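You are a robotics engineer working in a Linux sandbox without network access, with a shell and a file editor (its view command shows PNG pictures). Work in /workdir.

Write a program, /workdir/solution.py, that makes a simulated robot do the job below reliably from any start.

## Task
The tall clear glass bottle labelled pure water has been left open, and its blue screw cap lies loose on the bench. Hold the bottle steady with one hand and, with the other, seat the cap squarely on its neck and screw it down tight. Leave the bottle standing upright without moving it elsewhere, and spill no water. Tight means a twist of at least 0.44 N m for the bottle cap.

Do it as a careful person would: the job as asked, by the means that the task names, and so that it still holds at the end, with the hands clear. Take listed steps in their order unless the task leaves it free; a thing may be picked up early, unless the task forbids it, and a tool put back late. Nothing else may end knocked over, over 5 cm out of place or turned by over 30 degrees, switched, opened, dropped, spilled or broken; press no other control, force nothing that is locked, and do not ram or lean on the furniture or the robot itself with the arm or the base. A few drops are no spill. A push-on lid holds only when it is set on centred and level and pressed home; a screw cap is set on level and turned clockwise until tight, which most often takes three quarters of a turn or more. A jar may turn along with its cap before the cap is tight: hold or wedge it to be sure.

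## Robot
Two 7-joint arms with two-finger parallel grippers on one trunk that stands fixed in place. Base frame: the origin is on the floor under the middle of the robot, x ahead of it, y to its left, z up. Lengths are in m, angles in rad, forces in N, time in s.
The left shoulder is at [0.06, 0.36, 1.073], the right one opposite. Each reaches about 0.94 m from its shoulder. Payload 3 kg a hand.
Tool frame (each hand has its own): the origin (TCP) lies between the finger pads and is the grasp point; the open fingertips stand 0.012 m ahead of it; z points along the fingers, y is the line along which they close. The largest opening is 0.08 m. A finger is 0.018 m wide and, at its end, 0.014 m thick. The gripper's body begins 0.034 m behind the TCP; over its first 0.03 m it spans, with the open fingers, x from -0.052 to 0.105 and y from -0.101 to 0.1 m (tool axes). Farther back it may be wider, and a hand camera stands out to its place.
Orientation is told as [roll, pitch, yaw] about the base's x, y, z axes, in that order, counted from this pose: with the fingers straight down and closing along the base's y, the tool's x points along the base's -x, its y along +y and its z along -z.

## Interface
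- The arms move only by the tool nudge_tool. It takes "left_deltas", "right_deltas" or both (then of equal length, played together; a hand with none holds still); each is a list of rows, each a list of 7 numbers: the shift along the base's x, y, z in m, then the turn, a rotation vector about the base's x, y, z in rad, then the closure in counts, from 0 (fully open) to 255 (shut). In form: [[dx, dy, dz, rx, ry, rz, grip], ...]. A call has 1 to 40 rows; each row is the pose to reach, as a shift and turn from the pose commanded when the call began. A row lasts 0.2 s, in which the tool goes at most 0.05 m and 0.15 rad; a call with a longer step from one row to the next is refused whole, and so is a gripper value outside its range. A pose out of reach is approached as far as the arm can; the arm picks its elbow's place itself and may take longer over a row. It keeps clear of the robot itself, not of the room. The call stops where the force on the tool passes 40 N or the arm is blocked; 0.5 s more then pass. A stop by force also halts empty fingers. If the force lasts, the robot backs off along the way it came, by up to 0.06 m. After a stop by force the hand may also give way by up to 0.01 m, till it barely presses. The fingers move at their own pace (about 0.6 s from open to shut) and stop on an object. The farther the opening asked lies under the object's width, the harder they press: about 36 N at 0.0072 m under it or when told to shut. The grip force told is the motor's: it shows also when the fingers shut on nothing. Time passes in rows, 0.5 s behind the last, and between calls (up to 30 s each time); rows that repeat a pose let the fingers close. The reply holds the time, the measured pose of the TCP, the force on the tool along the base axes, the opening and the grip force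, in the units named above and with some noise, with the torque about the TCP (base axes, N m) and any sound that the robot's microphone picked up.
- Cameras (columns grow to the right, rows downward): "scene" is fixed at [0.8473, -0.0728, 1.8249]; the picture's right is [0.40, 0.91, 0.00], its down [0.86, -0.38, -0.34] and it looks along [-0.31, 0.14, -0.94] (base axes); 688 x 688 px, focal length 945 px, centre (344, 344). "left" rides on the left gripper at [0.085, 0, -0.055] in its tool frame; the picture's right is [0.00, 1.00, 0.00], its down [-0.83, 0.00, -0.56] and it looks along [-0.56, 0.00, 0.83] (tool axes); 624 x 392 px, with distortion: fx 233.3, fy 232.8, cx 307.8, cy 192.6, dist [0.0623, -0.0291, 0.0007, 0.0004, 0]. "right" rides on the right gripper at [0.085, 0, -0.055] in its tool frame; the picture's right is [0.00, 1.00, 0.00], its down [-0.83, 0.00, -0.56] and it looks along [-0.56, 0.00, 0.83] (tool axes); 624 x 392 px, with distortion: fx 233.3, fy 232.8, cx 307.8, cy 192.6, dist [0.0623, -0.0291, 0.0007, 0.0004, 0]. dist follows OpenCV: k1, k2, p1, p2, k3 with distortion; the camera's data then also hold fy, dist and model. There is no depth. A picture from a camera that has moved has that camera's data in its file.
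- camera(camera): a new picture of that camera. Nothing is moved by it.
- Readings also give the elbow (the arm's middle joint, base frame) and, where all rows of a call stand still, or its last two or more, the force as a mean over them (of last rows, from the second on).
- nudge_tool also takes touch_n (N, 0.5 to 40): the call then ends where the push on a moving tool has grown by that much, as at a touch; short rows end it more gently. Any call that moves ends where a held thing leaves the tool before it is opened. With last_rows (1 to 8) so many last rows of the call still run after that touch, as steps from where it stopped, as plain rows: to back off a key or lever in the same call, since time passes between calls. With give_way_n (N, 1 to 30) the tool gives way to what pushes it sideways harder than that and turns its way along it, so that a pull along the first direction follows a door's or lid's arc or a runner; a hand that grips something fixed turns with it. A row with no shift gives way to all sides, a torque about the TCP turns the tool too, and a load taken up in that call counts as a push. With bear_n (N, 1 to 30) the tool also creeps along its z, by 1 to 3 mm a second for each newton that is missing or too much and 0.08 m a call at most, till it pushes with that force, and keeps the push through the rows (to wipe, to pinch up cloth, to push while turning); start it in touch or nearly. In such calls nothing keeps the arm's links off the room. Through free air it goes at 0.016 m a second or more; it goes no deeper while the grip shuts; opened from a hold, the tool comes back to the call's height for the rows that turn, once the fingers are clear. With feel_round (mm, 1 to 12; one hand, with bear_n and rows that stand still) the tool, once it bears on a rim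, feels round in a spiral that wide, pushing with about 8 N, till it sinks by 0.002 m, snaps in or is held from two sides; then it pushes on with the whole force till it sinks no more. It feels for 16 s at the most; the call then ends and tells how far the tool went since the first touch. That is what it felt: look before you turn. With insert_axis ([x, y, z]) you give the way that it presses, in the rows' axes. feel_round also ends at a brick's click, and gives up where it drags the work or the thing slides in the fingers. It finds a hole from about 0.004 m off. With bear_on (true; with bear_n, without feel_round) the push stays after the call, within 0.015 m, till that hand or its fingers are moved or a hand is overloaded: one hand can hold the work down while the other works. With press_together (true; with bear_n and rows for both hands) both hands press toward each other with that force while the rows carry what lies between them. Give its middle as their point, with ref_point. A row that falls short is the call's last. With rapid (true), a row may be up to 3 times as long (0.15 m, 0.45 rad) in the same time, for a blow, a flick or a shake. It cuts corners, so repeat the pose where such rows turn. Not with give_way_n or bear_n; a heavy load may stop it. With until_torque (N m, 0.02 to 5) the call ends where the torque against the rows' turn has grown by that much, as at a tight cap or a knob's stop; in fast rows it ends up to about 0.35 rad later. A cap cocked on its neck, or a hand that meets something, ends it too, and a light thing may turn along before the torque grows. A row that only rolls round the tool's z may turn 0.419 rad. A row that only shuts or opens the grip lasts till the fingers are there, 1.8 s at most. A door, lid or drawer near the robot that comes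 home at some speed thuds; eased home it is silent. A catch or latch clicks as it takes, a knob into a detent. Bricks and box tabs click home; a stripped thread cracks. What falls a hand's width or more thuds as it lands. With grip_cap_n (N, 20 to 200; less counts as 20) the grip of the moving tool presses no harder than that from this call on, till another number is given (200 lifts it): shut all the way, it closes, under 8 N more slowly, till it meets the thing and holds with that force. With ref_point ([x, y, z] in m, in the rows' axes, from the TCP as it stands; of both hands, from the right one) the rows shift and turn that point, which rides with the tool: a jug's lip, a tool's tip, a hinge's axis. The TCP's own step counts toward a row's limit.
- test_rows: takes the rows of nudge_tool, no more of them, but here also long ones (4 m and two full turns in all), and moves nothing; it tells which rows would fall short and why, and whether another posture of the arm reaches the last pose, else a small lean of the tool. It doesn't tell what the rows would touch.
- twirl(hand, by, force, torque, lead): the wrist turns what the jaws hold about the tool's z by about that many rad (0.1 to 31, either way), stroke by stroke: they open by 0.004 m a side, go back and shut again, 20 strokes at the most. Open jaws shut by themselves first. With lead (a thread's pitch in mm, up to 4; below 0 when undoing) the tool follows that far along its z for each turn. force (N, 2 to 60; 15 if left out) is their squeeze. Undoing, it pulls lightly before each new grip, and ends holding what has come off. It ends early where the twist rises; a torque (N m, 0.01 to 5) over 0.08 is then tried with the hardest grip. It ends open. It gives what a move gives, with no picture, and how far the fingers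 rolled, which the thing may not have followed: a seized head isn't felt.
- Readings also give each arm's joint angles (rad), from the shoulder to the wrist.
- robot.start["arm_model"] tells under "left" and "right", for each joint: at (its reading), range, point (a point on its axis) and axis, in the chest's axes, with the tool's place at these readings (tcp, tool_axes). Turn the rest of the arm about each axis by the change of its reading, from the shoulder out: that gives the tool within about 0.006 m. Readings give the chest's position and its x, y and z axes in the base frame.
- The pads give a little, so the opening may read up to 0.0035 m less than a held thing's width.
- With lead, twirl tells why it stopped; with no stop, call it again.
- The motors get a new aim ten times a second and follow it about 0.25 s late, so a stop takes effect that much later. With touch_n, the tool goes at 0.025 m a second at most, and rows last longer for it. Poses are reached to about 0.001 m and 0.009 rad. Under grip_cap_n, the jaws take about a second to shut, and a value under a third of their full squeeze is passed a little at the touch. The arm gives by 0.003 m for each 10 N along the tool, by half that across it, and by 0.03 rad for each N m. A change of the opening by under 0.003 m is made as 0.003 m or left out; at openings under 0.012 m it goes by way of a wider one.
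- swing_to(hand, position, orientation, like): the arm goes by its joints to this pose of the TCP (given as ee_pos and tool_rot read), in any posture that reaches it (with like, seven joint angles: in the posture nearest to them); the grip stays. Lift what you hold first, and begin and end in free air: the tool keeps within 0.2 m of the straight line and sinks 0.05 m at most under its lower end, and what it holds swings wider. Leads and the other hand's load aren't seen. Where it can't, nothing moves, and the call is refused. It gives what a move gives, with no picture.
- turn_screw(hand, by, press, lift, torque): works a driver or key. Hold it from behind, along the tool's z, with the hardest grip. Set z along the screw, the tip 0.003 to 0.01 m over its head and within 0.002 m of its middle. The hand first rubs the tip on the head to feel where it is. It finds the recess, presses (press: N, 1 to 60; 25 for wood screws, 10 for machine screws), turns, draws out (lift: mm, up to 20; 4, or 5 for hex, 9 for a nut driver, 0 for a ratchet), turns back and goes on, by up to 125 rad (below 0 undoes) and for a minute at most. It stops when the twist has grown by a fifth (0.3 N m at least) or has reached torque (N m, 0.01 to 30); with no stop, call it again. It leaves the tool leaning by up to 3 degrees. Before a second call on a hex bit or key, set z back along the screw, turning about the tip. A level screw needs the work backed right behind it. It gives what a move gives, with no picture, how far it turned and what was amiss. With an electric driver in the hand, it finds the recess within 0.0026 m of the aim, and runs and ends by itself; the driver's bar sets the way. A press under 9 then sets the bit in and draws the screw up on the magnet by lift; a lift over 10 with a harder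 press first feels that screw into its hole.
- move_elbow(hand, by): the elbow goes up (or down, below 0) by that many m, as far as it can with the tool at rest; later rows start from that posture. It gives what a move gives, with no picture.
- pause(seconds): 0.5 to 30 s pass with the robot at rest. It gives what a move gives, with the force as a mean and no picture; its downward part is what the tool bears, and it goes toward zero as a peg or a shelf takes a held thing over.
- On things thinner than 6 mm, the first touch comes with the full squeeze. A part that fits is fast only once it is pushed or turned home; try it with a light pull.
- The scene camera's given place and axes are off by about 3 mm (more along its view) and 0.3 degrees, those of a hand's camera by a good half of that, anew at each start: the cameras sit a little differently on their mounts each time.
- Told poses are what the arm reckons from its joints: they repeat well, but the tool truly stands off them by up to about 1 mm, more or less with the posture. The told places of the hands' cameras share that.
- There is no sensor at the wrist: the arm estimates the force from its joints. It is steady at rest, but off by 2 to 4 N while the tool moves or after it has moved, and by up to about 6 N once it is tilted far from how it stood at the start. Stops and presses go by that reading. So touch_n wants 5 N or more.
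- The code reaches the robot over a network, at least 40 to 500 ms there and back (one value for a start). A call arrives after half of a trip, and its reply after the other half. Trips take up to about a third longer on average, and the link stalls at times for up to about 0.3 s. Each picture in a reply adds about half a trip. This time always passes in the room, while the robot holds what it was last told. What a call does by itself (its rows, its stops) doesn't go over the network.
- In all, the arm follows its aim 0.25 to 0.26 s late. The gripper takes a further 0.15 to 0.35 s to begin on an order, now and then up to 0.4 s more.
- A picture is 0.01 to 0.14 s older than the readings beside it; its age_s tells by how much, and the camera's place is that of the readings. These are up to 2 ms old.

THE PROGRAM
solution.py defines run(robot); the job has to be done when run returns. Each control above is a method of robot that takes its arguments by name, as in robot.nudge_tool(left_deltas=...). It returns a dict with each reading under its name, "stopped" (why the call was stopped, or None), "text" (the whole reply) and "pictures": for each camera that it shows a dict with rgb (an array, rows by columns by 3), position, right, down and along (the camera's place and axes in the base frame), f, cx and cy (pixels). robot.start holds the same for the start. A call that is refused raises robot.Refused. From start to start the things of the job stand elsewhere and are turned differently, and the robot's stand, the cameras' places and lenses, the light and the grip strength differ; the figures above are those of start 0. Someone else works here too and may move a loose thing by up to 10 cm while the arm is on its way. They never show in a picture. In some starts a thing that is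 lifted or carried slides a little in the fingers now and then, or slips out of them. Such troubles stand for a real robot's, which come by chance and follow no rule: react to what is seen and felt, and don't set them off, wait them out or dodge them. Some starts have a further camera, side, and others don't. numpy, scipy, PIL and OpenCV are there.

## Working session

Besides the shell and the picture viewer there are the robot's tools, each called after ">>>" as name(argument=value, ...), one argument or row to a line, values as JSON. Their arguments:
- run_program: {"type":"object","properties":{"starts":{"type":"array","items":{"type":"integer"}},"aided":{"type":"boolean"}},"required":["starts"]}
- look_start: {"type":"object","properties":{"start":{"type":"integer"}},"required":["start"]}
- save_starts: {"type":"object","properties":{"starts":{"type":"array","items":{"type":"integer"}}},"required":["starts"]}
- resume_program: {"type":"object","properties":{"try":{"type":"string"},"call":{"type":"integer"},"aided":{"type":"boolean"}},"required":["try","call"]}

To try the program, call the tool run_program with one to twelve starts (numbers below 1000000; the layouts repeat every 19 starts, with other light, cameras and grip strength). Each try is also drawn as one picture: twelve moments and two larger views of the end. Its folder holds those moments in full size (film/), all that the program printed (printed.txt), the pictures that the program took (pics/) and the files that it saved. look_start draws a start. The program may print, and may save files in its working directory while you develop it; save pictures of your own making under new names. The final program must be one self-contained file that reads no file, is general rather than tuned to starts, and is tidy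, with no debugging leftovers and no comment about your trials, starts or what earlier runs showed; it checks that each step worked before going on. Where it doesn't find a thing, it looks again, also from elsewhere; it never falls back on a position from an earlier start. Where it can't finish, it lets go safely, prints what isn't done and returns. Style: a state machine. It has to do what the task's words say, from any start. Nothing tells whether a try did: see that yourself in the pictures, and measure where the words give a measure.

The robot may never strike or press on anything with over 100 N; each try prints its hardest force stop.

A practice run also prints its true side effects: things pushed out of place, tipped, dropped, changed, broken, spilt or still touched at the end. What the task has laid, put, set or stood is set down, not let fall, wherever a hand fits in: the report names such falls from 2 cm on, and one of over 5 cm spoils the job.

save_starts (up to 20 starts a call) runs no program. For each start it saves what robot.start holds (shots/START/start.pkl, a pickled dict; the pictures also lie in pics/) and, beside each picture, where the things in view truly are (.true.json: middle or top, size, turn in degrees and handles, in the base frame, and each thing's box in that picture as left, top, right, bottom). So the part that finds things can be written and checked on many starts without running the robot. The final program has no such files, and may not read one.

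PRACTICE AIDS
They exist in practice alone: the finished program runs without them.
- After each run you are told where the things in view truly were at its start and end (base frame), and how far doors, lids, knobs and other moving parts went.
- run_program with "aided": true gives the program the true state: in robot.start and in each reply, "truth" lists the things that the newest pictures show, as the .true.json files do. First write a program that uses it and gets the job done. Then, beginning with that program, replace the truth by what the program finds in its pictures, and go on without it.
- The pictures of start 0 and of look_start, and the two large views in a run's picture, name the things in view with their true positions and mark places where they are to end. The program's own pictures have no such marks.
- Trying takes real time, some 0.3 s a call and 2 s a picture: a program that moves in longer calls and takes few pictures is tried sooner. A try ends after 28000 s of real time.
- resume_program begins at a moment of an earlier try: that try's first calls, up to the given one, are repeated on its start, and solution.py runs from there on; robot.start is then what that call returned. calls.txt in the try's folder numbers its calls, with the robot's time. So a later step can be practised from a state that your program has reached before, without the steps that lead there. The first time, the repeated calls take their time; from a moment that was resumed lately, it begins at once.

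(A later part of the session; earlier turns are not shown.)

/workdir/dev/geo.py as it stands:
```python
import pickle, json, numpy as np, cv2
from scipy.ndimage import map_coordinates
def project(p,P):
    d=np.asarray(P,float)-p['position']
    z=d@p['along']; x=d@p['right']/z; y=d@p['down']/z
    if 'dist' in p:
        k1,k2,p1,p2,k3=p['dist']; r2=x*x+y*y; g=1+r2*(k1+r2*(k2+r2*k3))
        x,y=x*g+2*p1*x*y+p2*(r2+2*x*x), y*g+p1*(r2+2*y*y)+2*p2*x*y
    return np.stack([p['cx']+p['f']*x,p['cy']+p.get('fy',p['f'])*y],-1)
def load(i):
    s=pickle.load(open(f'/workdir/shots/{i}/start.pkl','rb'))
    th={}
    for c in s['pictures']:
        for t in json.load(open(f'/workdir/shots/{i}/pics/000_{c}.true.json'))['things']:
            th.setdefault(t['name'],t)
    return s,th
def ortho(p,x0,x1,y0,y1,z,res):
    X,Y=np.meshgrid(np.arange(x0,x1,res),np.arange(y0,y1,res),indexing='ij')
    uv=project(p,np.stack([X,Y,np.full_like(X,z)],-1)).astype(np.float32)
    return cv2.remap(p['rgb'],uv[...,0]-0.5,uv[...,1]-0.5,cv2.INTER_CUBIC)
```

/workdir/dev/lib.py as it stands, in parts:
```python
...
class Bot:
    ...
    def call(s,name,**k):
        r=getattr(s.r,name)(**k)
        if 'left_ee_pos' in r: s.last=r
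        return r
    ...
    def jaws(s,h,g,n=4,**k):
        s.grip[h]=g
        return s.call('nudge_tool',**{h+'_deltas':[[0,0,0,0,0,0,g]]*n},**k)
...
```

```bash
cd /workdir/runs/004_start0; sed -e 's/ q \[.*\] stop/ stop/' printed.txt | head -75; ls pics | grep png; cat calls.txt | tr '\n' ';'; cd pics; python3 -c "
import cv2,glob,numpy as np
f=[x for x in sorted(glob.glob('*.png')) if 'scene' not in x and not x.startswith('000')]
ims=[cv2.imread(x) for x in f]
for i,x in zip(ims,f): cv2.putText(i,x,(5,20),0,0.6,(0,0,255),2)
while len(ims)%3: ims.append(ims[0]*0)
cv2.imwrite('/workdir/dev/a.png',np.vstack([np.hstack(ims[i:i+3]) for i in range(0,len(ims),3)]))"
```

```text
at cap left t 5.7 p [0.7903, 0.0997, 0.8801] rot [-0.004, -0.002, -0.292] F [0.1, -0.8, 0.6] M [-0.03, 0.04, -0.16] w 0.08 g 0.0 stop None
      [([0.69, -0.054, 0.946], 168.0, 0), ([0.79, 0.1, 0.872], -90.0, 0)] []
grip left t 7.5 p [0.7905, 0.1002, 0.8796] rot [-0.004, -0.002, -0.292] F [0.5, -0.9, 0.4] M [-0.02, 0.09, -0.19] w 0.0519 g 35.8 stop None
      [([0.69, -0.054, 0.946], 168.0, 0), ([0.79, 0.1, 0.873], -90.0, 0)] []
lift left t 8.9 p [0.7899, 0.0996, 0.9497] rot [-0.004, 0.0, -0.3] F [-0.3, -0.5, -0.6] M [0.0, -0.14, -0.21] w 0.0515 g 34.2 stop None
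      [([0.69, -0.054, 0.946], 168.0, 0), ([0.789, 0.099, 0.94], -95.0, 0)] []
up left t 10.9 p [0.6896, 0.0959, 1.08] rot [0.007, 0.002, -0.3] F [0.6, -0.5, -0.4] M [0.01, 0.05, -0.29] w 0.0514 g 33.8 stop None
      [([0.69, -0.054, 0.946], 168.0, 0), ([0.689, 0.096, 1.07], -95.0, 0)] []
pre right t 16.2 p [0.6336, -0.1104, 0.9251] rot [2.379, 1.571, 0.041] F [0.5, -2.2, 2.3] M [-0.02, 0.46, 0.13] w 0.08 g 0.2 stop None
      [([0.69, -0.054, 0.946], 168.0, 0), ([0.69, 0.096, 1.071], -95.0, 0)] []
pre right t 17.2 p [0.6553, -0.0906, 0.9251] rot [-0.7, 1.571, -3.046] F [-0.5, -3.2, 3.1] M [-0.25, 0.53, -0.04] w 0.08 g 0.1 stop None
      [([0.69, -0.054, 0.946], 168.0, 0), ([0.689, 0.095, 1.071], -95.0, 0)] []
in right t 19.8 p [0.6844, -0.0598, 0.925] rot [-0.305, 1.571, -2.653] F [1.5, -3.8, 2.7] M [-0.23, 0.35, 0.18] w 0.08 g 0.1 stop None
      [([0.69, -0.054, 0.946], 168.0, 0), ([0.69, 0.096, 1.071], -95.0, 0)] []
hold right t 21.9 p [0.685, -0.0598, 0.9251] rot [2.064, 1.571, -0.276] F [-0.7, -2.8, 6.8] M [-0.23, 0.5, -0.1] w 0.077 g 36.2 stop None
      [([0.691, -0.055, 0.946], 168.0, 0), ([0.69, 0.096, 1.071], -95.0, 0)] []
over left t 24.0 p [0.6908, -0.0539, 1.0645] rot [-0.002, 0.002, -0.303] F [-0.8, -0.4, 1.0] M [0.1, -0.09, -0.12] w 0.0514 g 33.6 stop None
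      [([0.691, -0.055, 0.946], 168.0, 0), ([0.69, -0.054, 1.055], -96.0, 0)] []
over left t 25.2 p [0.6914, -0.0563, 1.0587] rot [-0.004, 0.0, -0.306] F [-0.3, 0.2, 1.1] M [-0.07, -0.06, -0.17] w 0.0514 g 33.9 stop None
      [([0.691, -0.055, 0.946], 168.0, 0), ([0.691, -0.056, 1.049], -96.0, 0)] []
seat left t 28.8 p [0.6912, -0.0544, 1.0366] rot [0.002, 0.0, -0.298] F [0.8, -1.4, 1.9] M [0.1, -0.09, -0.07] w 0.0514 g 34.7 stop stopped in row 15 (left hand): the force on the tool changed by as much as was asked; the commanded pose now lies on the row's line, as far along as the tool got
      [([0.691, -0.055, 0.946], 168.0, 0), ([0.691, -0.055, 1.027], -95.0, 0)] []
t: 28.8
left_ee_pos: [0.6912, -0.0544, 1.0366]
left_tool_rot: [0.002, 0.0, -0.298]
left_wrist_force: [0.8, -1.4, 1.9]
left_moment: [0.1, -0.09, -0.07]
left_grip_width: 0.0514
left_grip_force: 34.7
left_joint angles: [0.459, 0.75, 0.204, 1.054, -0.143, 1.347, 0.344]
left_elbow: [0.2989, 0.223, 1.249]
right_ee_pos: [0.6852, -0.0599, 0.9251]
right_tool_rot: [1.66, 1.569, -0.682]
right_wrist_force: [-0.3, -1.5, 4.1]
right_moment: [-0.21, 0.42, -0.16]
right_grip_width: 0.077
right_grip_force: 36.2
right_joint angles: [-0.485, 0.803, 0.869, 2.023, 2.442, 0.817, -0.152]
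right_elbow: [0.3229, -0.427, 1.254]
left joints allow a turn about the tool's z of: [4.189, -1.92]
chest position: [-0.0001, 0.0001, 1.0728]
chest axes: [[1.0, 0.0, 0.0], [0.0, 1.0, 0.0], [0.0, 0.0, 1.0]]
stopped in row 15 (left hand): the force on the tool changed by as much as was asked; the commanded pose now lies on the row's line, as far along as the tool got
turn 0 left t 30.9 p [0.6912, -0.0546, 1.0364] rot [0.002, 0.0, -0.559] F [-0.2, 0.5, 4.4] M [-0.03, -0.12, -0.12] w 0.0514 g 34.2 stop None
      [([0.691, -0.055, 0.946], 168.0, 0), ([0.691, -0.055, 1.027], -110.0, 0)] []
turn 1 left t 32.3 p [0.6912, -0.0547, 1.0362] rot [0.003, 0.0, -0.817] F [0.6, 2.3, 5.1] M [-0.13, -0.08, -0.01] w 0.0514 g 34.1 stop None
      [([0.691, -0.055, 0.946], 168.0, 0), ([0.691, -0.055, 1.027], -125.0, 0)] []
turn 2 left t 33.8 p [0.6911, -0.0548, 1.0361] rot [0.005, -0.002, -1.075] F [0.2, 1.9, 4.8] M [0.0, -0.15, -0.14] w 0.0515 g 34.4 stop None
      [([0.691, -0.055, 0.946], 168.0, 0), ([0.691, -0.055, 1.027], -140.0, 0)] []
turn 3 left t 35.2 p [0.6911, -0.0547, 1.0358] rot [0.005, -0.002, -1.341] F [-0.2, -0.3, 5.1] M [-0.08, -0.11, -0.14] w 0.0515 g 33.8 stop None
      [([0.691, -0.055, 0.946], 168.0, 0), ([0.691, -0.055, 1.026], -155.0, 0)] []
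turn 4 left t 36.6 p [0.6909, -0.0549, 1.0356] rot [0.005, 0.0, -1.602] F [0.6, 1.6, 5.9] M [-0.02, -0.01, -0.13] w 0.0515 g 34.1 stop None
      [([0.691, -0.055, 0.946], 168.0, 0), ([0.691, -0.055, 1.026], -170.0, 0)] []
turn 5 left t 38.1 p [0.691, -0.0547, 1.0354] rot [0.004, -0.001, -1.857] F [1.1, 0.1, 4.8] M [0.14, -0.12, -0.01] w 0.0515 g 34.2 stop None
      [([0.691, -0.055, 0.946], 168.0, 0), ([0.691, -0.055, 1.026], 176.0, 0)] []
turn 6 left t 39.5 p [0.6909, -0.0547, 1.0353] rot [0.003, -0.002, -2.121] F [1.0, -0.3, 4.0] M [0.05, 0.01, -0.09] w 0.0514 g 33.5 stop None
      [([0.691, -0.055, 0.946], 168.0, 0), ([0.691, -0.055, 1.026], 161.0, 0)] []
turn 7 left t 40.9 p [0.6909, -0.0547, 1.0351] rot [0.003, -0.002, -2.379] F [1.2, 2.0, 4.9] M [-0.08, -0.08, -0.09] w 0.0514 g 34.3 stop None
      [([0.691, -0.055, 0.946], 168.0, 0), ([0.691, -0.055, 1.026], 146.0, 0)] []
turn 8 left t 42.4 p [0.6909, -0.0547, 1.0349] rot [0.002, -0.002, -2.639] F [1.2, 0.4, 4.6] M [0.06, 0.0, -0.14] w 0.0514 g 34.2 stop None
      [([0.691, -0.055, 0.946], 168.0, 0), ([0.691, -0.055, 1.026], 131.0, 0)] []
turn 9 left t 43.8 p [0.6908, -0.0548, 1.0348] rot [0.002, 0.0, -2.899] F [0.2, 2.7, 4.4] M [-0.05, -0.07, -0.01] w 0.0514 g 34.3 stop None
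      [([0.691, -0.055, 0.946], 168.0, 0), ([0.691, -0.055, 1.025], 116.0, 0)] []
turn 10 left t 45.2 p [0.6909, -0.0548, 1.0345] rot [-0.002, 0.0, 3.124] F [0.1, 1.0, 4.8] M [0.12, -0.11, -0.15] w 0.0515 g 34.0 stop None
      [([0.691, -0.055, 0.946], 168.0, 0), ([0.691, -0.055, 1.025], 101.0, 0)] []
turn 11 left t 46.7 p [0.6908, -0.0547, 1.0344] rot [-0.003, 0.0, 2.862] F [0.1, 2.0, 5.2] M [0.02, 0.07, -0.13] w 0.0515 g 33.9 stop None
      [([0.691, -0.055, 0.946], 168.0, 0), ([0.691, -0.055, 1.025], 86.0, 0)] []
turn 12 left t 48.1 p [0.6908, -0.0547, 1.0342] rot [-0.002, 0.0, 2.602] F [0.5, 0.7, 5.7] M [0.26, 0.04, -0.15] w 0.0515 g 34.3 stop None
      [([0.691, -0.055, 0.946], 168.0, 0), ([0.691, -0.055, 1.025], 71.0, 0)] []
turn 13 left t 49.6 p [0.6909, -0.0547, 1.034] rot [-0.004, 0.0, 2.349] F [-1.8, 0.5, 6.5] M [0.09, -0.15, -0.15] w 0.0515 g 34.4 stop None
      [([0.691, -0.055, 0.946], 168.0, 0), ([0.691, -0.055, 1.025], 57.0, 0)] []
t: 49.6
left_ee_pos: [0.6909, -0.0547, 1.034]
000_left.png
000_right.png
000_scene.png
002_left.png
004_left.png
008_left.png
010_left.png
016_right.png
018_right.png
022_right.png
024_left.png
025_right.png
029_left.png
030_right.png
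031_scene.png
1 2.9 s nudge_tool;2 3.0 s camera;3 4.5 s nudge_tool;4 4.6 s camera;5 5.7 s nudge_tool;6 7.5 s nudge_tool;7 7.6 s camera;8 8.9 s nudge_tool;9 9.0 s camera;10 10.9 s nudge_tool;11 15.0 s swing_to;12 16.2 s nudge_tool;13 16.3 s camera;14 17.2 s nudge_tool;15 17.4 s camera;16 19.8 s nudge_tool;17 21.9 s nudge_tool;18 22.1 s camera;19 24.0 s nudge_tool;20 24.1 s camera;21 24.3 s camera;22 25.2 s nudge_tool;23 28.8 s nudge_tool;24 29.0 s camera;25 29.2 s camera;26 29.4 s camera;27 30.9 s nudge_tool;28 32.3 s nudge_tool;29 33.8 s nudge_tool;30 35.2 s nudge_tool;31 36.6 s nudge_tool;32 38.1 s nudge_tool;33 39.5 s nudge_tool;34 40.9 s nudge_tool;35 42.4 s nudge_tool;36 43.8 s nudge_tool;37 45.2 s nudge_tool;38 46.7 s nudge_tool;39 48.1 s nudge_tool;40 49.6 s nudge_tool;
```

View /workdir/dev/a.png

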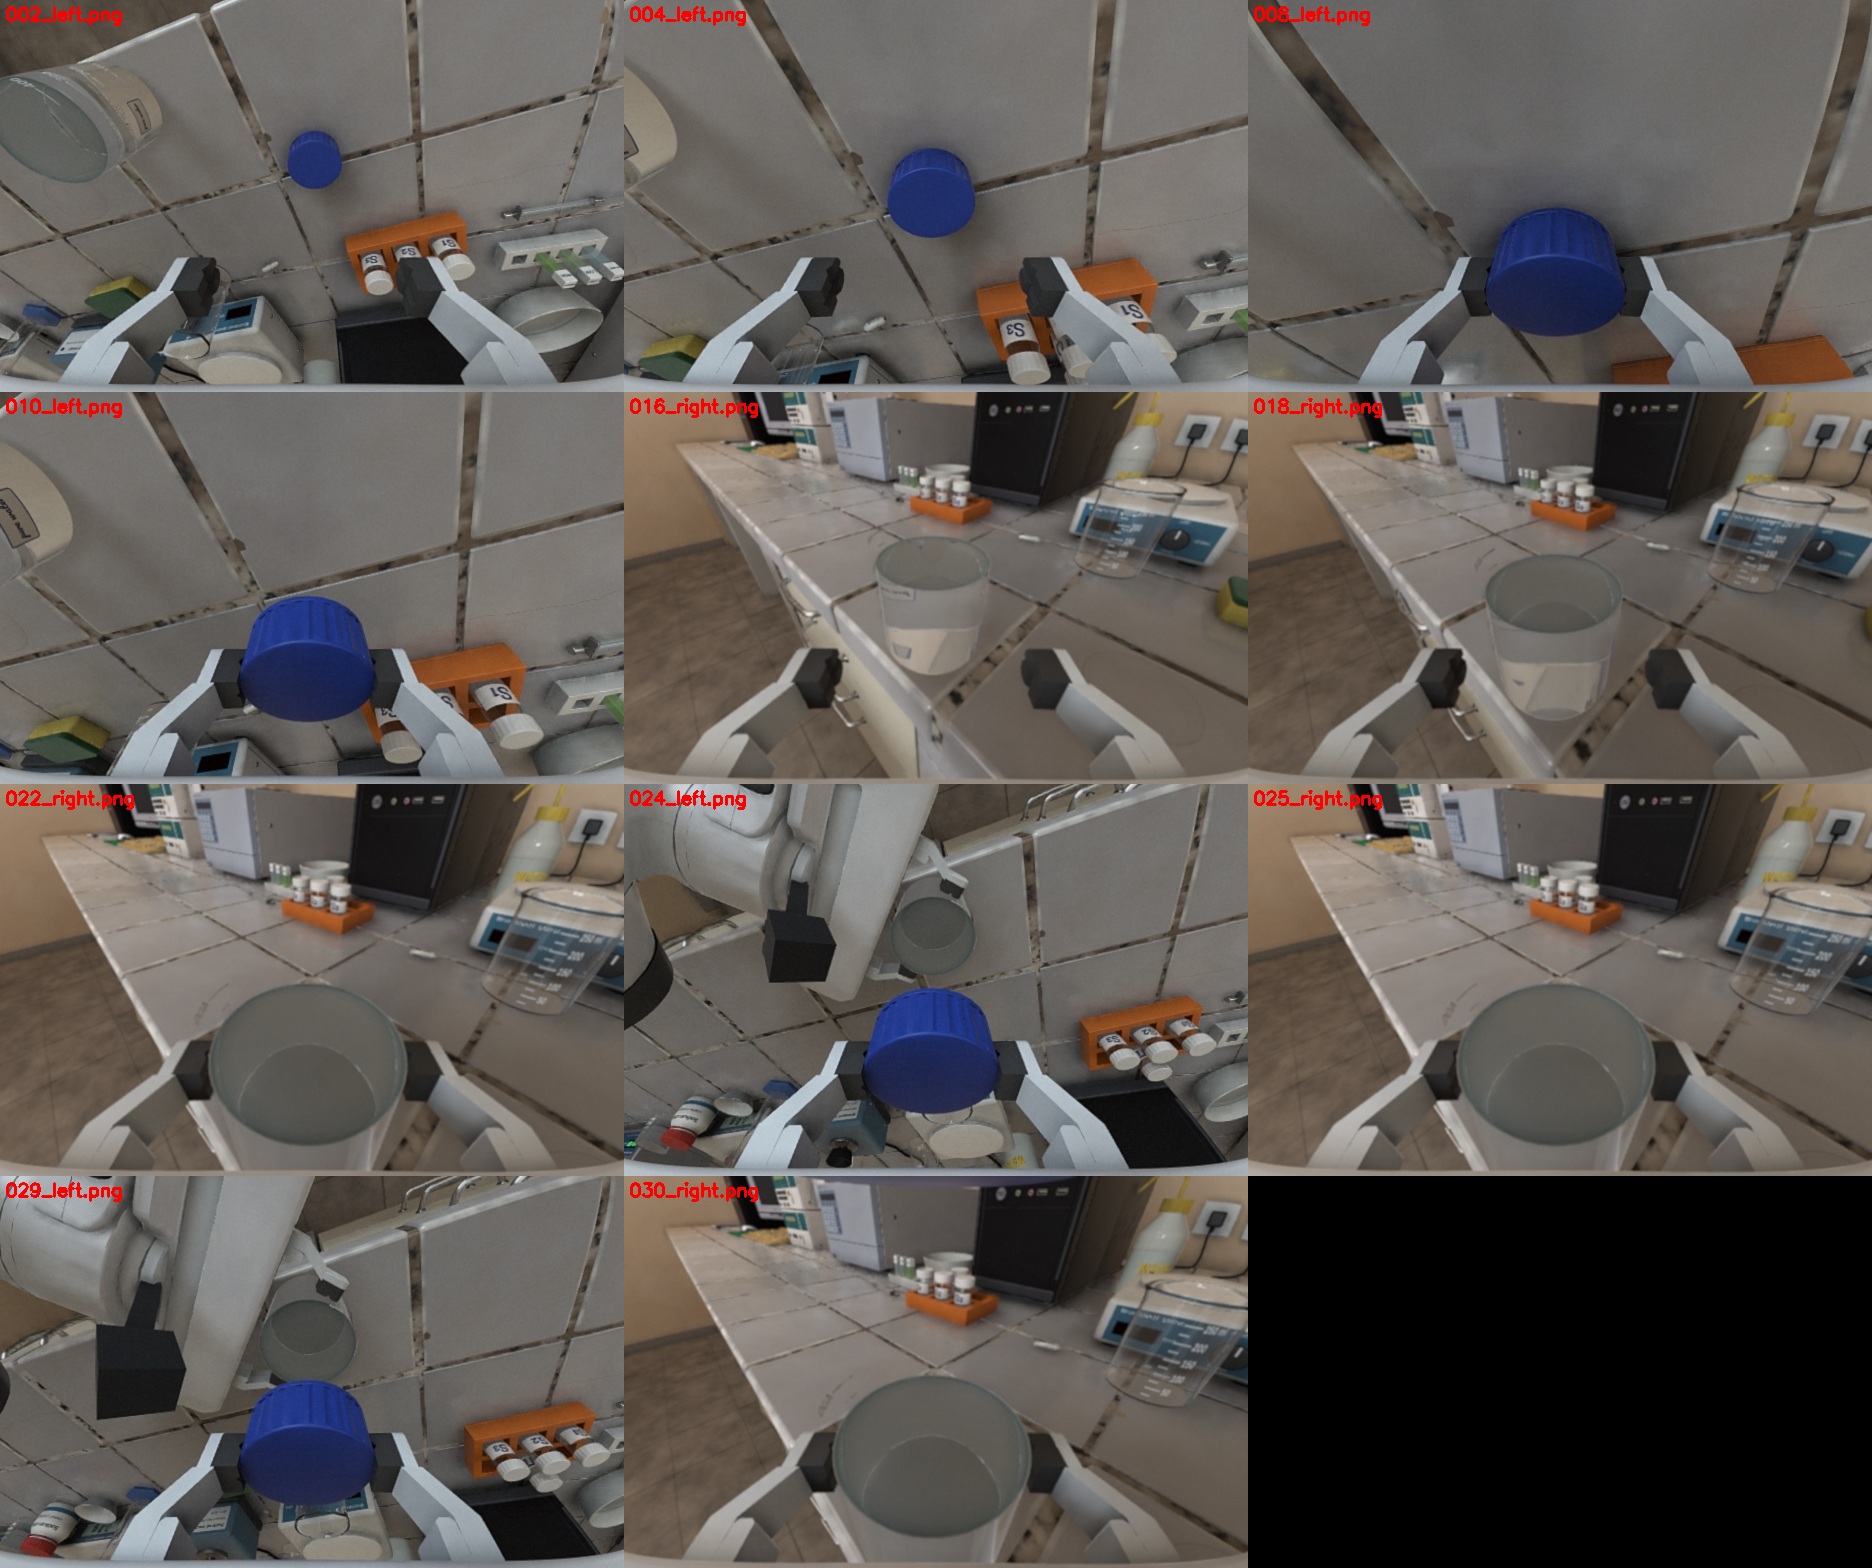

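```bash
cd /workdir/dev; cat > e4.py <<'E'
def run(robot):
    B=Bot(robot); L='left'; B.grip['right']=255
    def T(tag,h='left'):
        r=B.last
        print(tag,r['t'],r['left_ee_pos'],r['left_tool_rot'],'F',r['left_wrist_force'],'Mz L',r['left_moment'][2],'R',r['right_moment'][2],'w',r['left_grip_width'],r['stopped'],[(t['centre'],t['yaw'],t['tilt']) for t in B.last['truth'] if t['name'] in('bottle cap','pure water bottle')],[l for l in B.last['text'].split('\n') if not l.startswith(('left_','right_','chest','t:','left joints'))])
    for s in range(2):
        B.jaws(L,58,n=1); T('open')
        B.call('nudge_tool',left_deltas=[[0,0,0,0,0,0.35*i,58] for i in range(1,11)]); T('back')
        B.jaws(L,255,n=1); T('shut')
        for k in range(34):
            r=B.call('nudge_tool',left_deltas=[[0,0,-0.00003*i,0,0,-0.05*i,255] for i in range(1,3)]); T(f'turn {k}')
            if r['left_moment'][2]>1.0: break
        if r['left_moment'][2]>1.0: break
E
cat lib.py e4.py > ../solution.py
```

```text
(no output)
```

>>> resume_program(
  try="runs/004_start0",
  call=40,
  aided=true,
)

```text
start 0: the program ran to its end; ended at 85 s after 31 calls; force stops 0; side effects: stock water is still touched; stock water/cap is still touched; picture: runs/005_start0/film.png
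truly, at the start (base frame, m): pure water bottle middle [0.69, -0.054, 0.946], turned 168.0 degrees; bottle cap middle [0.79, 0.1, 0.872], turned -90.0 degrees
truly, at the end (base frame, m): pure water bottle middle [0.691, -0.056, 0.946], turned 163.0 degrees; bottle cap middle [0.691, -0.056, 1.023], turned -100.0 degrees; medium beaker middle [0.935, -0.11, 0.907], turned -70.0 degrees; stir bar middle [0.938, -0.011, 0.864], turned -70.0 degrees; sponge middle [0.925, -0.25, 0.873]; stirrer dial middle [0.986, -0.159, 0.894], turned to 0.0 degrees (shut 0.0, open 180.0); vial cap middle [0.941, 0.132, 0.918], turned -84.0 degrees; sample vial middle [0.941, 0.132, 0.892], turned -84.0 degrees; vial cap middle [0.939, 0.174, 0.918], turned -92.0 degrees; sample vial middle [0.939, 0.174, 0.892], turned -92.0 degrees; vial rack middle [0.96, 0.175, 0.873], turned -87.0 degrees; vial cap middle [0.937, 0.216, 0.918], turned -100.0 degrees; sample vial middle [0.937, 0.216, 0.892], turned -100.0 degrees; vial cap middle [0.981, 0.176, 0.918], turned -76.0 degrees; sample vial middle [0.981, 0.176, 0.892], turned -76.0 degrees; magnetic stirrer middle [1.09, -0.12, 0.895], turned -88.0 degrees
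truly, parts that move: syringe plunger slides from 0 (shut) to 60 (open) mm: -0 at the start, -0 to -0 on the way, -0 at the end; spare computer power button slides from 0 (shut) to 2 (open) mm: -0 at the start, -0 to -0 on the way, -0 at the end; top lab drawer unit drawer slides from 0 (shut) to 455 (open) mm: 0 at the start, 0 to 0 on the way, 0 at the end; stirrer dial turns from 0 (shut) to 180 (open) degrees: 0 at the start, 0 to 0 on the way, 0 at the end
 -0.055, 1.024], -29.0, 0)] []
turn 15 72.0 [0.691, -0.0549, 1.0305] [0.002, -0.003, -2.039] F [-0.8, -0.3, 3.4] Mz L -0.09 R -0.15 w 0.0519 None [([0.691, -0.055, 0.946], 168.0, 0), ([0.691, -0.055, 1.024], -35.0, 0)] []
turn 16 73.0 [0.691, -0.0549, 1.0304] [0.002, -0.004, -2.135] F [-0.9, 0.5, 4.1] Mz L -0.06 R -0.15 w 0.0519 None [([0.691, -0.055, 0.946], 168.0, 0), ([0.691, -0.055, 1.024], -40.0, 0)] []
turn 17 74.1 [0.691, -0.0549, 1.0304] [0.002, -0.004, -2.236] F [-0.4, 0.8, 3.7] Mz L -0.16 R -0.13 w 0.0519 None [([0.691, -0.055, 0.946], 168.0, 0), ([0.691, -0.055, 1.024], -46.0, 0)] []
turn 18 75.1 [0.691, -0.0548, 1.0303] [0.003, -0.005, -2.333] F [-0.1, -0.9, 4.5] Mz L -0.17 R -0.17 w 0.0519 None [([0.691, -0.055, 0.946], 168.0, 0), ([0.691, -0.055, 1.023], -52.0, 0)] []
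turn 19 76.2 [0.691, -0.0548, 1.0301] [0.004, -0.006, -2.433] F [-0.1, -0.2, 3.8] Mz L -0.14 R -0.19 w 0.0519 None [([0.691, -0.055, 0.946], 168.0, 0), ([0.691, -0.055, 1.023], -57.0, 0)] []
turn 20 77.2 [0.6909, -0.0548, 1.0301] [0.002, -0.003, -2.532] F [0.0, 0.5, 3.4] Mz L -0.02 R -0.16 w 0.0519 None [([0.691, -0.055, 0.946], 168.0, 0), ([0.691, -0.055, 1.023], -63.0, 0)] []
turn 21 78.3 [0.6909, -0.0548, 1.03] [0.004, -0.005, -2.634] F [0.5, 0.8, 3.1] Mz L 0.02 R -0.18 w 0.0519 None [([0.691, -0.055, 0.946], 168.0, 0), ([0.691, -0.055, 1.023], -69.0, 0)] []
turn 22 79.4 [0.6909, -0.0548, 1.03] [0.004, -0.005, -2.726] F [0.1, -0.5, 4.1] Mz L 0.05 R -0.35 w 0.0519 None [([0.691, -0.055, 0.946], 168.0, 0), ([0.691, -0.055, 1.023], -74.0, 0)] []
turn 23 80.4 [0.6908, -0.0548, 1.0299] [0.002, -0.005, -2.824] F [0.1, -0.7, 3.6] Mz L 0.33 R -0.46 w 0.0519 None [([0.691, -0.055, 0.946], 167.0, 0), ([0.691, -0.055, 1.023], -80.0, 0)] []
turn 24 81.5 [0.6908, -0.0548, 1.0299] [0.001, -0.005, -2.918] F [0.6, -1.1, 2.7] Mz L 0.45 R -0.59 w 0.0519 None [([0.691, -0.055, 0.946], 167.0, 0), ([0.691, -0.055, 1.023], -85.0, 0)] []
turn 25 82.5 [0.6908, -0.0549, 1.0298] [0.002, -0.005, -3.013] F [1.0, -0.6, 3.2] Mz L 0.75 R -0.88 w 0.0519 None [([0.691, -0.055, 0.946], 167.0, 0), ([0.691, -0.055, 1.023], -90.0, 0)] []
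turn 26 83.5 [0.6909, -0.0549, 1.0297] [0.001, -0.005, -3.113] F [-0.4, 0.5, 5.0] Mz L 0.63 R -0.79 w 0.0519 None [([0.691, -0.055, 0.946], 167.0, 0), ([0.691, -0.055, 1.023], -96.0, 0)] []
turn 27 84.6 [0.6908, -0.0553, 1.0299] [0.004, -0.005, 3.098] F [-1.0, -2.3, 4.6] Mz L 1.49 R -1.48 w 0.0519 None [([0.691, -0.056, 0.946], 163.0, 0), ([0.691, -0.056, 1.023], -100.0, 0)] []
```

```bash
cd /workdir/runs/005_start0; cut -c1-230 printed.txt | head -22
```

```text
open 51.0 [0.6908, -0.0549, 1.0341] [-0.004, -0.002, 2.351] F [-0.6, -1.3, 1.2] Mz L -0.17 R -0.12 w 0.0615 None [([0.691, -0.055, 0.946], 168.0, 0), ([0.691, -0.055, 1.025], 57.0, 0)] []
back 53.6 [0.6909, -0.0553, 1.0314] [0.0, -0.004, -0.431] F [-0.5, -0.2, 0.9] Mz L -0.05 R -0.05 w 0.0615 None [([0.691, -0.055, 0.946], 168.0, 0), ([0.691, -0.055, 1.025], 57.0, 0)] []
shut 55.4 [0.691, -0.055, 1.0315] [0.0, -0.003, -0.437] F [-0.6, 1.1, 0.6] Mz L -0.1 R -0.13 w 0.052 None [([0.691, -0.055, 0.946], 168.0, 0), ([0.691, -0.055, 1.025], 57.0, 0)] []
turn 0 56.4 [0.6911, -0.0549, 1.0314] [-0.002, -0.003, -0.536] F [-1.4, 1.1, 0.1] Mz L -0.13 R -0.17 w 0.0519 None [([0.691, -0.055, 0.946], 168.0, 0), ([0.691, -0.055, 1.025], 51.0, 0)] []
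turn 1 57.5 [0.6911, -0.0549, 1.0313] [-0.002, -0.003, -0.637] F [-0.3, 0.1, 0.0] Mz L 0.0 R -0.13 w 0.0519 None [([0.691, -0.055, 0.946], 168.0, 0), ([0.691, -0.055, 1.025], 45.0, 0)] []
turn 2 58.5 [0.6911, -0.0549, 1.0313] [0.0, -0.003, -0.738] F [-0.5, -0.5, 0.9] Mz L -0.13 R -0.15 w 0.0519 None [([0.691, -0.055, 0.946], 168.0, 0), ([0.691, -0.055, 1.024], 40.0, 0)] []
turn 3 59.5 [0.6911, -0.0549, 1.0313] [0.0, -0.003, -0.833] F [-0.5, -0.2, -0.3] Mz L -0.1 R -0.18 w 0.0519 None [([0.691, -0.055, 0.946], 168.0, 0), ([0.691, -0.055, 1.024], 34.0, 0)] []
turn 4 60.6 [0.691, -0.0549, 1.0312] [0.0, -0.003, -0.934] F [-1.0, 0.5, -0.3] Mz L 0.02 R -0.15 w 0.0519 None [([0.691, -0.055, 0.946], 168.0, 0), ([0.691, -0.055, 1.024], 28.0, 0)] []
turn 5 61.6 [0.691, -0.0549, 1.0311] [0.0, -0.004, -1.034] F [-0.4, -0.4, -0.2] Mz L -0.08 R -0.17 w 0.0519 None [([0.691, -0.055, 0.946], 168.0, 0), ([0.691, -0.055, 1.024], 23.0, 0)] []
turn 6 62.7 [0.691, -0.0549, 1.0311] [0.0, -0.004, -1.135] F [0.3, 0.0, 0.7] Mz L -0.04 R -0.15 w 0.0519 None [([0.691, -0.055, 0.946], 168.0, 0), ([0.691, -0.055, 1.024], 17.0, 0)] []
turn 7 63.7 [0.691, -0.0549, 1.031] [0.002, -0.003, -1.237] F [-0.1, -1.9, 1.4] Mz L -0.13 R -0.16 w 0.0519 None [([0.691, -0.055, 0.946], 168.0, 0), ([0.691, -0.055, 1.024], 11.0, 0)] []
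turn 8 64.7 [0.691, -0.0549, 1.031] [0.002, -0.003, -1.337] F [0.3, 0.0, -0.5] Mz L -0.09 R -0.16 w 0.0519 None [([0.691, -0.055, 0.946], 168.0, 0), ([0.691, -0.055, 1.024], 5.0, 0)] []
turn 9 65.8 [0.691, -0.0549, 1.0309] [0.002, -0.004, -1.435] F [-0.3, 0.2, 0.0] Mz L -0.15 R -0.18 w 0.0519 None [([0.691, -0.055, 0.946], 168.0, 0), ([0.691, -0.055, 1.024], 0.0, 0)] []
turn 10 66.8 [0.6911, -0.0549, 1.0308] [0.002, -0.004, -1.536] F [-0.5, 0.0, 1.4] Mz L -0.03 R -0.19 w 0.0519 None [([0.691, -0.055, 0.946], 168.0, 0), ([0.691, -0.055, 1.024], -6.0, 0)] []
turn 11 67.8 [0.6911, -0.0549, 1.0308] [0.002, -0.003, -1.637] F [-1.5, -0.6, 1.3] Mz L -0.06 R -0.16 w 0.0519 None [([0.691, -0.055, 0.946], 168.0, 0), ([0.691, -0.055, 1.024], -12.0, 0)] []
turn 12 68.9 [0.691, -0.0549, 1.0307] [0.002, -0.003, -1.737] F [0.4, 0.6, 0.5] Mz L -0.09 R -0.16 w 0.0519 None [([0.691, -0.055, 0.946], 168.0, 0), ([0.691, -0.055, 1.024], -17.0, 0)] []
turn 13 69.9 [0.691, -0.0549, 1.0306] [0.002, -0.003, -1.834] F [0.3, -0.2, 0.5] Mz L -0.14 R -0.17 w 0.0519 None [([0.691, -0.055, 0.946], 168.0, 0), ([0.691, -0.055, 1.024], -23.0, 0)] []
turn 14 71.0 [0.691, -0.0549, 1.0306] [0.002, -0.003, -1.934] F [-0.5, 0.3, 2.9] Mz L -0.02 R -0.14 w 0.0519 None [([0.691, -0.055, 0.946], 168.0, 0), ([0.691, -0.055, 1.024], -29.0, 0)] []
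turn 15 72.0 [0.691, -0.0549, 1.0305] [0.002, -0.003, -2.039] F [-0.8, -0.3, 3.4] Mz L -0.09 R -0.15 w 0.0519 None [([0.691, -0.055, 0.946], 168.0, 0), ([0.691, -0.055, 1.024], -35.0, 0)] []
turn 16 73.0 [0.691, -0.0549, 1.0304] [0.002, -0.004, -2.135] F [-0.9, 0.5, 4.1] Mz L -0.06 R -0.15 w 0.0519 None [([0.691, -0.055, 0.946], 168.0, 0), ([0.691, -0.055, 1.024], -40.0, 0)] []
turn 17 74.1 [0.691, -0.0549, 1.0304] [0.002, -0.004, -2.236] F [-0.4, 0.8, 3.7] Mz L -0.16 R -0.13 w 0.0519 None [([0.691, -0.055, 0.946], 168.0, 0), ([0.691, -0.055, 1.024], -46.0, 0)] []
turn 18 75.1 [0.691, -0.0548, 1.0303] [0.003, -0.005, -2.333] F [-0.1, -0.9, 4.5] Mz L -0.17 R -0.17 w 0.0519 None [([0.691, -0.055, 0.946], 168.0, 0), ([0.691, -0.055, 1.023], -52.0, 0)] []
```

>>> save_starts(
  starts=[19,20,21,22,23,24,25,26,27,28,29,30,31,32,33,34,35,36,37,38],
)

```text
shots/19: start.pkl, pics/000_scene.true.json, pics/000_right.true.json, pics/000_left.true.json
shots/20: start.pkl, pics/000_scene.true.json, pics/000_right.true.json, pics/000_left.true.json
shots/21: start.pkl, pics/000_scene.true.json, pics/000_right.true.json, pics/000_left.true.json
shots/22: start.pkl, pics/000_scene.true.json, pics/000_right.true.json, pics/000_left.true.json
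shots/23: start.pkl, pics/000_scene.true.json, pics/000_right.true.json, pics/000_left.true.json
shots/24: start.pkl, pics/000_scene.true.json, pics/000_right.true.json, pics/000_left.true.json
shots/25: start.pkl, pics/000_scene.true.json, pics/000_right.true.json, pics/000_left.true.json
shots/26: start.pkl, pics/000_scene.true.json, pics/000_right.true.json, pics/000_left.true.json
shots/27: start.pkl, pics/000_scene.true.json, pics/000_right.true.json, pics/000_left.true.json
shots/28: start.pkl, pics/000_scene.true.json, pics/000_right.true.json, pics/000_left.true.json
shots/29: start.pkl, pics/000_scene.true.json, pics/000_right.true.json, pics/000_left.true.json
shots/30: start.pkl, pics/000_scene.true.json, pics/000_right.true.json, pics/000_left.true.json
shots/31: start.pkl, pics/000_scene.true.json, pics/000_right.true.json, pics/000_left.true.json, pics/000_side.true.json
shots/32: start.pkl, pics/000_scene.true.json, pics/000_right.true.json, pics/000_left.true.json
shots/33: start.pkl, pics/000_scene.true.json, pics/000_right.true.json, pics/000_left.true.json
shots/34: start.pkl, pics/000_scene.true.json, pics/000_right.true.json, pics/000_left.true.json
shots/35: start.pkl, pics/000_scene.true.json, pics/000_right.true.json, pics/000_left.true.json
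shots/36: start.pkl, pics/000_scene.true.json, pics/000_right.true.json, pics/000_left.true.json
shots/37: start.pkl, pics/000_scene.true.json, pics/000_right.true.json, pics/000_left.true.json
shots/38: start.pkl, pics/000_scene.true.json, pics/000_right.true.json, pics/000_left.true.json
```

>>> save_starts(
  starts=[39,40,41,42,43,44,45,46,47,48,49,50,51,52,53,54,55,56,57,58],
)

```text
shots/39: start.pkl, pics/000_scene.true.json, pics/000_right.true.json, pics/000_left.true.json
shots/40: start.pkl, pics/000_scene.true.json, pics/000_right.true.json, pics/000_left.true.json
shots/41: start.pkl, pics/000_scene.true.json, pics/000_right.true.json, pics/000_left.true.json
shots/42: start.pkl, pics/000_scene.true.json, pics/000_right.true.json, pics/000_left.true.json
shots/43: start.pkl, pics/000_scene.true.json, pics/000_right.true.json, pics/000_left.true.json
shots/44: start.pkl, pics/000_scene.true.json, pics/000_right.true.json, pics/000_left.true.json
shots/45: start.pkl, pics/000_scene.true.json, pics/000_right.true.json, pics/000_left.true.json
shots/46: start.pkl, pics/000_scene.true.json, pics/000_right.true.json, pics/000_left.true.json
shots/47: start.pkl, pics/000_scene.true.json, pics/000_right.true.json, pics/000_left.true.json
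shots/48: start.pkl, pics/000_scene.true.json, pics/000_right.true.json, pics/000_left.true.json
shots/49: start.pkl, pics/000_scene.true.json, pics/000_right.true.json, pics/000_left.true.json
shots/50: start.pkl, pics/000_scene.true.json, pics/000_right.true.json, pics/000_left.true.json
shots/51: start.pkl, pics/000_scene.true.json, pics/000_right.true.json, pics/000_left.true.json
shots/52: start.pkl, pics/000_scene.true.json, pics/000_right.true.json, pics/000_left.true.json
shots/53: start.pkl, pics/000_scene.true.json, pics/000_right.true.json, pics/000_left.true.json
shots/54: start.pkl, pics/000_scene.true.json, pics/000_right.true.json, pics/000_left.true.json
shots/55: start.pkl, pics/000_scene.true.json, pics/000_right.true.json, pics/000_left.true.json
shots/56: start.pkl, pics/000_scene.true.json, pics/000_right.true.json, pics/000_left.true.json
shots/57: start.pkl, pics/000_scene.true.json, pics/000_right.true.json, pics/000_left.true.json
shots/58: start.pkl, pics/000_scene.true.json, pics/000_right.true.json, pics/000_left.true.json
```

>>> save_starts(
  starts=[59,60,61,62,63,64,65,66,67,68,69,70,71,72,73,74,75,76,77,78],
)

```text
shots/59: start.pkl, pics/000_scene.true.json, pics/000_right.true.json, pics/000_left.true.json
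shots/60: start.pkl, pics/000_scene.true.json, pics/000_right.true.json, pics/000_left.true.json
shots/61: start.pkl, pics/000_scene.true.json, pics/000_right.true.json, pics/000_left.true.json
shots/62: start.pkl, pics/000_scene.true.json, pics/000_right.true.json, pics/000_left.true.json
shots/63: start.pkl, pics/000_scene.true.json, pics/000_right.true.json, pics/000_left.true.json
shots/64: start.pkl, pics/000_scene.true.json, pics/000_right.true.json, pics/000_left.true.json
shots/65: start.pkl, pics/000_scene.true.json, pics/000_right.true.json, pics/000_left.true.json
shots/66: start.pkl, pics/000_scene.true.json, pics/000_right.true.json, pics/000_left.true.json
shots/67: start.pkl, pics/000_scene.true.json, pics/000_right.true.json, pics/000_left.true.json
shots/68: start.pkl, pics/000_scene.true.json, pics/000_right.true.json, pics/000_left.true.json
shots/69: start.pkl, pics/000_scene.true.json, pics/000_right.true.json, pics/000_left.true.json
shots/70: start.pkl, pics/000_scene.true.json, pics/000_right.true.json, pics/000_left.true.json
shots/71: start.pkl, pics/000_scene.true.json, pics/000_right.true.json, pics/000_left.true.json
shots/72: start.pkl, pics/000_scene.true.json, pics/000_right.true.json, pics/000_left.true.json
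shots/73: start.pkl, pics/000_scene.true.json, pics/000_right.true.json, pics/000_left.true.json
shots/74: start.pkl, pics/000_scene.true.json, pics/000_right.true.json, pics/000_left.true.json
shots/75: start.pkl, pics/000_scene.true.json, pics/000_right.true.json, pics/000_left.true.json
shots/76: start.pkl, pics/000_scene.true.json, pics/000_right.true.json, pics/000_left.true.json
shots/77: start.pkl, pics/000_scene.true.json, pics/000_right.true.json, pics/000_left.true.json
shots/78: start.pkl, pics/000_scene.true.json, pics/000_right.true.json, pics/000_left.true.json
```

```bash
cd /workdir/dev; cat > ov2.py <<'E'
from geo import *
for i in range(79):
    s,th=load(i); c=th.get('bottle cap',{}).get('centre')
    print(i,i%19,th['pure water bottle']['centre'],c,list(s['pictures']),s['pictures']['scene']['position'],s['pictures']['scene']['f'],[ (s['pictures'][h]['f'],s['pictures'][h]['rgb'].shape) for h in('left',)], s['left_ee_pos'])
ims=[]
for i in [0,4,9,12,15,17,23,31]:
    s,th=load(i); row=[]
    for c in ['scene','left','right']:
        row.append(ortho(s['pictures'][c],0.5,1.05,-0.5,0.35,0.938,0.0015)[...,::-1])
    ims.append(np.hstack(row))
cv2.imwrite('a.png',np.vstack(ims[:4])); cv2.imwrite('b.png',np.vstack(ims[4:]))
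E
python3 ov2.py | sort -k2,2n -k1,1n | cut -c1-190 | head -44
```

```text
0 0 [0.69, -0.054, 0.946] [0.79, 0.1, 0.872] ['scene', 'right', 'left'] [ 0.8473 -0.0728  1.8249] 945.1 [(233.3, (392, 624, 3))] [0.5856, 0.2067, 1.2604]
19 0 [0.69, -0.054, 0.946] [0.79, 0.1, 0.872] ['scene', 'right', 'left'] [0.6289 0.067  1.8257] 945.1 [(233.3, (392, 624, 3))] [0.6342, 0.2191, 1.2327]
38 0 [0.69, -0.054, 0.946] [0.79, 0.1, 0.872] ['scene', 'right', 'left'] [ 0.598  -0.1091  1.8365] 945.1 [(233.3, (392, 624, 3))] [0.5138, 0.1812, 1.2176]
57 0 [0.69, -0.054, 0.946] None ['scene', 'right', 'left'] [0.6855 0.1014 1.827 ] 945.1 [(233.3, (392, 624, 3))] [0.5044, 0.2116, 1.2514]
76 0 [0.69, -0.054, 0.946] None ['scene', 'right', 'left'] [ 0.8197 -0.0109  1.8209] 755.8 [(233.3, (392, 624, 3))] [0.5239, 0.1912, 1.2515]
1 1 [0.738, -0.126, 0.946] [0.74, 0.05, 0.872] ['scene', 'right', 'left'] [ 0.8601 -0.136   1.8312] 945.1 [(233.3, (392, 624, 3))] [0.5895, 0.2119, 1.2284]
20 1 [0.738, -0.126, 0.946] [0.74, 0.05, 0.872] ['scene', 'right', 'left'] [ 0.7546 -0.2512  1.8524] 945.1 [(233.3, (392, 624, 3))] [0.5508, 0.1507, 1.2598]
39 1 [0.738, -0.126, 0.946] None ['scene', 'right', 'left'] [ 0.8416 -0.0176  1.7993] 945.1 [(233.3, (392, 624, 3))] [0.4733, 0.1064, 1.2426]
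58 1 [0.738, -0.126, 0.946] [0.74, 0.05, 0.872] ['scene', 'right', 'left'] [ 0.6916 -0.2522  1.8367] 945.1 [(233.3, (392, 624, 3))] [0.5465, 0.2138, 1.1884]
77 1 [0.738, -0.126, 0.946] None ['scene', 'right', 'left'] [ 0.8332 -0.1486  1.7932] 823.7 [(233.3, (392, 624, 3))] [0.5308, 0.1699, 1.262]
2 2 [0.707, -0.257, 0.946] [0.74, 0.05, 0.872] ['scene', 'right', 'left'] [ 0.6727 -0.3376  1.8078] 868.3 [(233.3, (392, 624, 3))] [0.58, 0.0515, 1.2636]
21 2 [0.707, -0.257, 0.946] None ['scene', 'right', 'left'] [ 0.8243 -0.2619  1.7976] 735.1 [(233.3, (392, 624, 3))] [0.48, 0.0682, 1.273]
40 2 [0.707, -0.257, 0.946] [0.74, 0.05, 0.872] ['scene', 'right', 'left'] [ 0.6952 -0.2948  1.819 ] 832.3 [(233.3, (392, 624, 3))] [0.6493, 0.1672, 1.2149]
59 2 [0.707, -0.257, 0.946] [0.74, 0.05, 0.872] ['scene', 'right', 'left'] [ 0.6683 -0.0968  1.8969] 834.3 [(233.3, (392, 624, 3))] [0.5055, 0.1424, 1.1969]
78 2 [0.707, -0.257, 0.946] None ['scene', 'right', 'left'] [ 0.6438 -0.2106  1.8576] 864.1 [(233.3, (392, 624, 3))] [0.4759, 0.0953, 1.2492]
3 3 [0.683, -0.195, 0.946] [0.74, 0.1, 0.872] ['scene', 'right', 'left'] [ 0.5768 -0.189   1.8638] 945.1 [(233.3, (392, 624, 3))] [0.6795, 0.1554, 1.1748]
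22 3 [0.683, -0.195, 0.946] [0.74, 0.1, 0.872] ['scene', 'right', 'left'] [ 0.6594 -0.2683  1.8307] 934.4 [(233.3, (392, 624, 3))] [0.5909, 0.2122, 1.2263]
41 3 [0.683, -0.195, 0.946] [0.74, 0.1, 0.872] ['scene', 'right', 'left'] [ 0.5714 -0.1135  1.8319] 945.1 [(233.3, (392, 624, 3))] [0.5421, 0.174, 1.2119]
60 3 [0.683, -0.195, 0.946] [0.74, 0.1, 0.872] ['scene', 'right', 'left'] [ 0.8066 -0.2033  1.8018] 873.4 [(233.3, (392, 624, 3))] [0.5706, 0.0948, 1.1637]
4 4 [0.8, -0.008, 0.946] None ['scene', 'right', 'left'] [ 1.0161 -0.0537  2.1596] 945.1 [(233.3, (392, 624, 3))] [0.5858, 0.2268, 1.261]
23 4 [0.8, -0.008, 0.946] None ['scene', 'right', 'left'] [0.887  0.1063 1.8918] 706.1 [(233.3, (392, 624, 3))] [0.5686, 0.3344, 1.2129]
42 4 [0.8, -0.008, 0.946] None ['scene', 'right', 'left'] [0.8781 0.0237 1.8452] 832.1 [(233.3, (392, 624, 3))] [0.5469, 0.2134, 1.2466]
61 4 [0.8, -0.008, 0.946] None ['scene', 'right', 'left'] [ 0.9196 -0.0766  1.7802] 846.8 [(233.3, (392, 624, 3))] [0.5107, 0.2188, 1.1952]
5 5 [0.656, -0.19, 0.946] [0.74, 0.05, 0.872] ['scene', 'right', 'left'] [ 0.5928 -0.3267  1.8007] 945.1 [(233.3, (392, 624, 3))] [0.5539, 0.0821, 1.2293]
24 5 [0.656, -0.19, 0.946] [0.74, 0.05, 0.872] ['scene', 'right', 'left'] [ 0.5586 -0.243   1.8583] 945.1 [(233.3, (392, 624, 3))] [0.6025, 0.1487, 1.2694]
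43 5 [0.656, -0.19, 0.946] [0.74, 0.05, 0.872] ['scene', 'right', 'left'] [ 0.6102 -0.2368  1.8394] 945.1 [(233.3, (392, 624, 3))] [0.5429, 0.1905, 1.2478]
62 5 [0.656, -0.19, 0.946] [0.74, 0.05, 0.872] ['scene', 'right', 'left'] [ 0.6236 -0.1403  1.8162] 889.5 [(233.3, (392, 624, 3))] [0.6352, 0.129, 1.1984]
6 6 [0.775, -0.153, 0.946] [0.79, 0.1, 0.872] ['scene', 'right', 'left'] [ 0.8589 -0.0405  1.8445] 945.1 [(233.3, (392, 624, 3))] [0.5509, 0.1623, 1.2264]
25 6 [0.775, -0.153, 0.946] [0.79, 0.1, 0.872] ['scene', 'right', 'left'] [ 0.8    -0.0132  1.8534] 767.9 [(233.3, (392, 624, 3))] [0.6248, 0.1861, 1.2409]
44 6 [0.775, -0.153, 0.946] [0.79, 0.1, 0.872] ['scene', 'right', 'left'] [ 0.7507 -0.3456  2.1612] 945.1 [(233.3, (392, 624, 3))] [0.591, 0.1779, 1.2074]
63 6 [0.775, -0.153, 0.946] [0.79, 0.1, 0.872] ['scene', 'right', 'left'] [ 0.7356 -0.267   1.7753] 945.1 [(233.3, (392, 624, 3))] [0.5835, 0.1432, 1.1788]
7 7 [0.725, -0.259, 0.946] [0.74, 0.05, 0.872] ['scene', 'right', 'left'] [ 0.6152 -0.278   1.8367] 945.1 [(233.3, (392, 624, 3))] [0.5713, 0.0657, 1.2573]
26 7 [0.725, -0.259, 0.946] [0.74, 0.05, 0.872] ['scene', 'right', 'left'] [ 0.5861 -0.1671  1.8842] 945.1 [(233.3, (392, 624, 3))] [0.5777, 0.1417, 1.2524]
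45 7 [0.725, -0.259, 0.946] None ['scene', 'right', 'left'] [ 0.6553 -0.1806  1.8558] 831.9 [(233.3, (392, 624, 3))] [0.4822, 0.0542, 1.273]
64 7 [0.725, -0.259, 0.946] [0.74, 0.05, 0.872] ['scene', 'right', 'left'] [ 0.8039 -0.3326  1.7693] 726.3 [(233.3, (392, 624, 3))] [0.5099, 0.1143, 1.2149]
8 8 [0.7, -0.114, 0.946] [0.79, 0.15, 0.872] ['scene', 'right', 'left'] [ 0.8047 -0.2098  1.8162] 888.1 [(233.3, (392, 624, 3))] [0.5137, 0.2238, 1.2042]
27 8 [0.7, -0.114, 0.946] None ['scene', 'right', 'left'] [ 0.837  -0.1195  1.8161] 919.1 [(233.3, (392, 624, 3))] [0.5651, 0.17, 1.2665]
46 8 [0.7, -0.114, 0.946] None ['scene', 'right', 'left'] [ 0.5908 -0.0292  1.8894] 917.7 [(233.3, (392, 624, 3))] [0.5065, 0.1615, 1.2518]
65 8 [0.7, -0.114, 0.946] [0.79, 0.15, 0.872] ['scene', 'right', 'left'] [ 0.571  -0.087   1.8362] 933.7 [(233.3, (392, 624, 3))] [0.562, 0.2304, 1.241]
9 9 [0.723, -0.128, 0.946] None ['scene', 'right', 'left', 'side'] [ 1.2443 -0.2075  1.5334] 792.6 [(233.3, (392, 624, 3))] [0.5765, 0.125, 1.2667]
28 9 [0.723, -0.128, 0.946] None ['scene', 'right', 'left'] [ 0.6738 -0.281   1.8398] 945.1 [(233.3, (392, 624, 3))] [0.5018, 0.1799, 1.2241]
47 9 [0.723, -0.128, 0.946] [0.79, 0.05, 0.872] ['scene', 'right', 'left'] [ 0.5925 -0.0534  1.8235] 945.1 [(233.3, (392, 624, 3))] [0.5581, 0.1818, 1.2256]
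66 9 [0.723, -0.128, 0.946] None ['scene', 'right', 'left'] [ 0.7584 -0.2034  1.8754] 838.2 [(233.3, (392, 624, 3))] [0.4583, 0.1613, 1.2522]
10 10 [0.708, -0.077, 0.946] [0.74, 0.15, 0.872] ['scene', 'right', 'left'] [ 0.6831 -0.056   1.8435] 936.7 [(233.3, (392, 624, 3))] [0.5783, 0.242, 1.2052]
```

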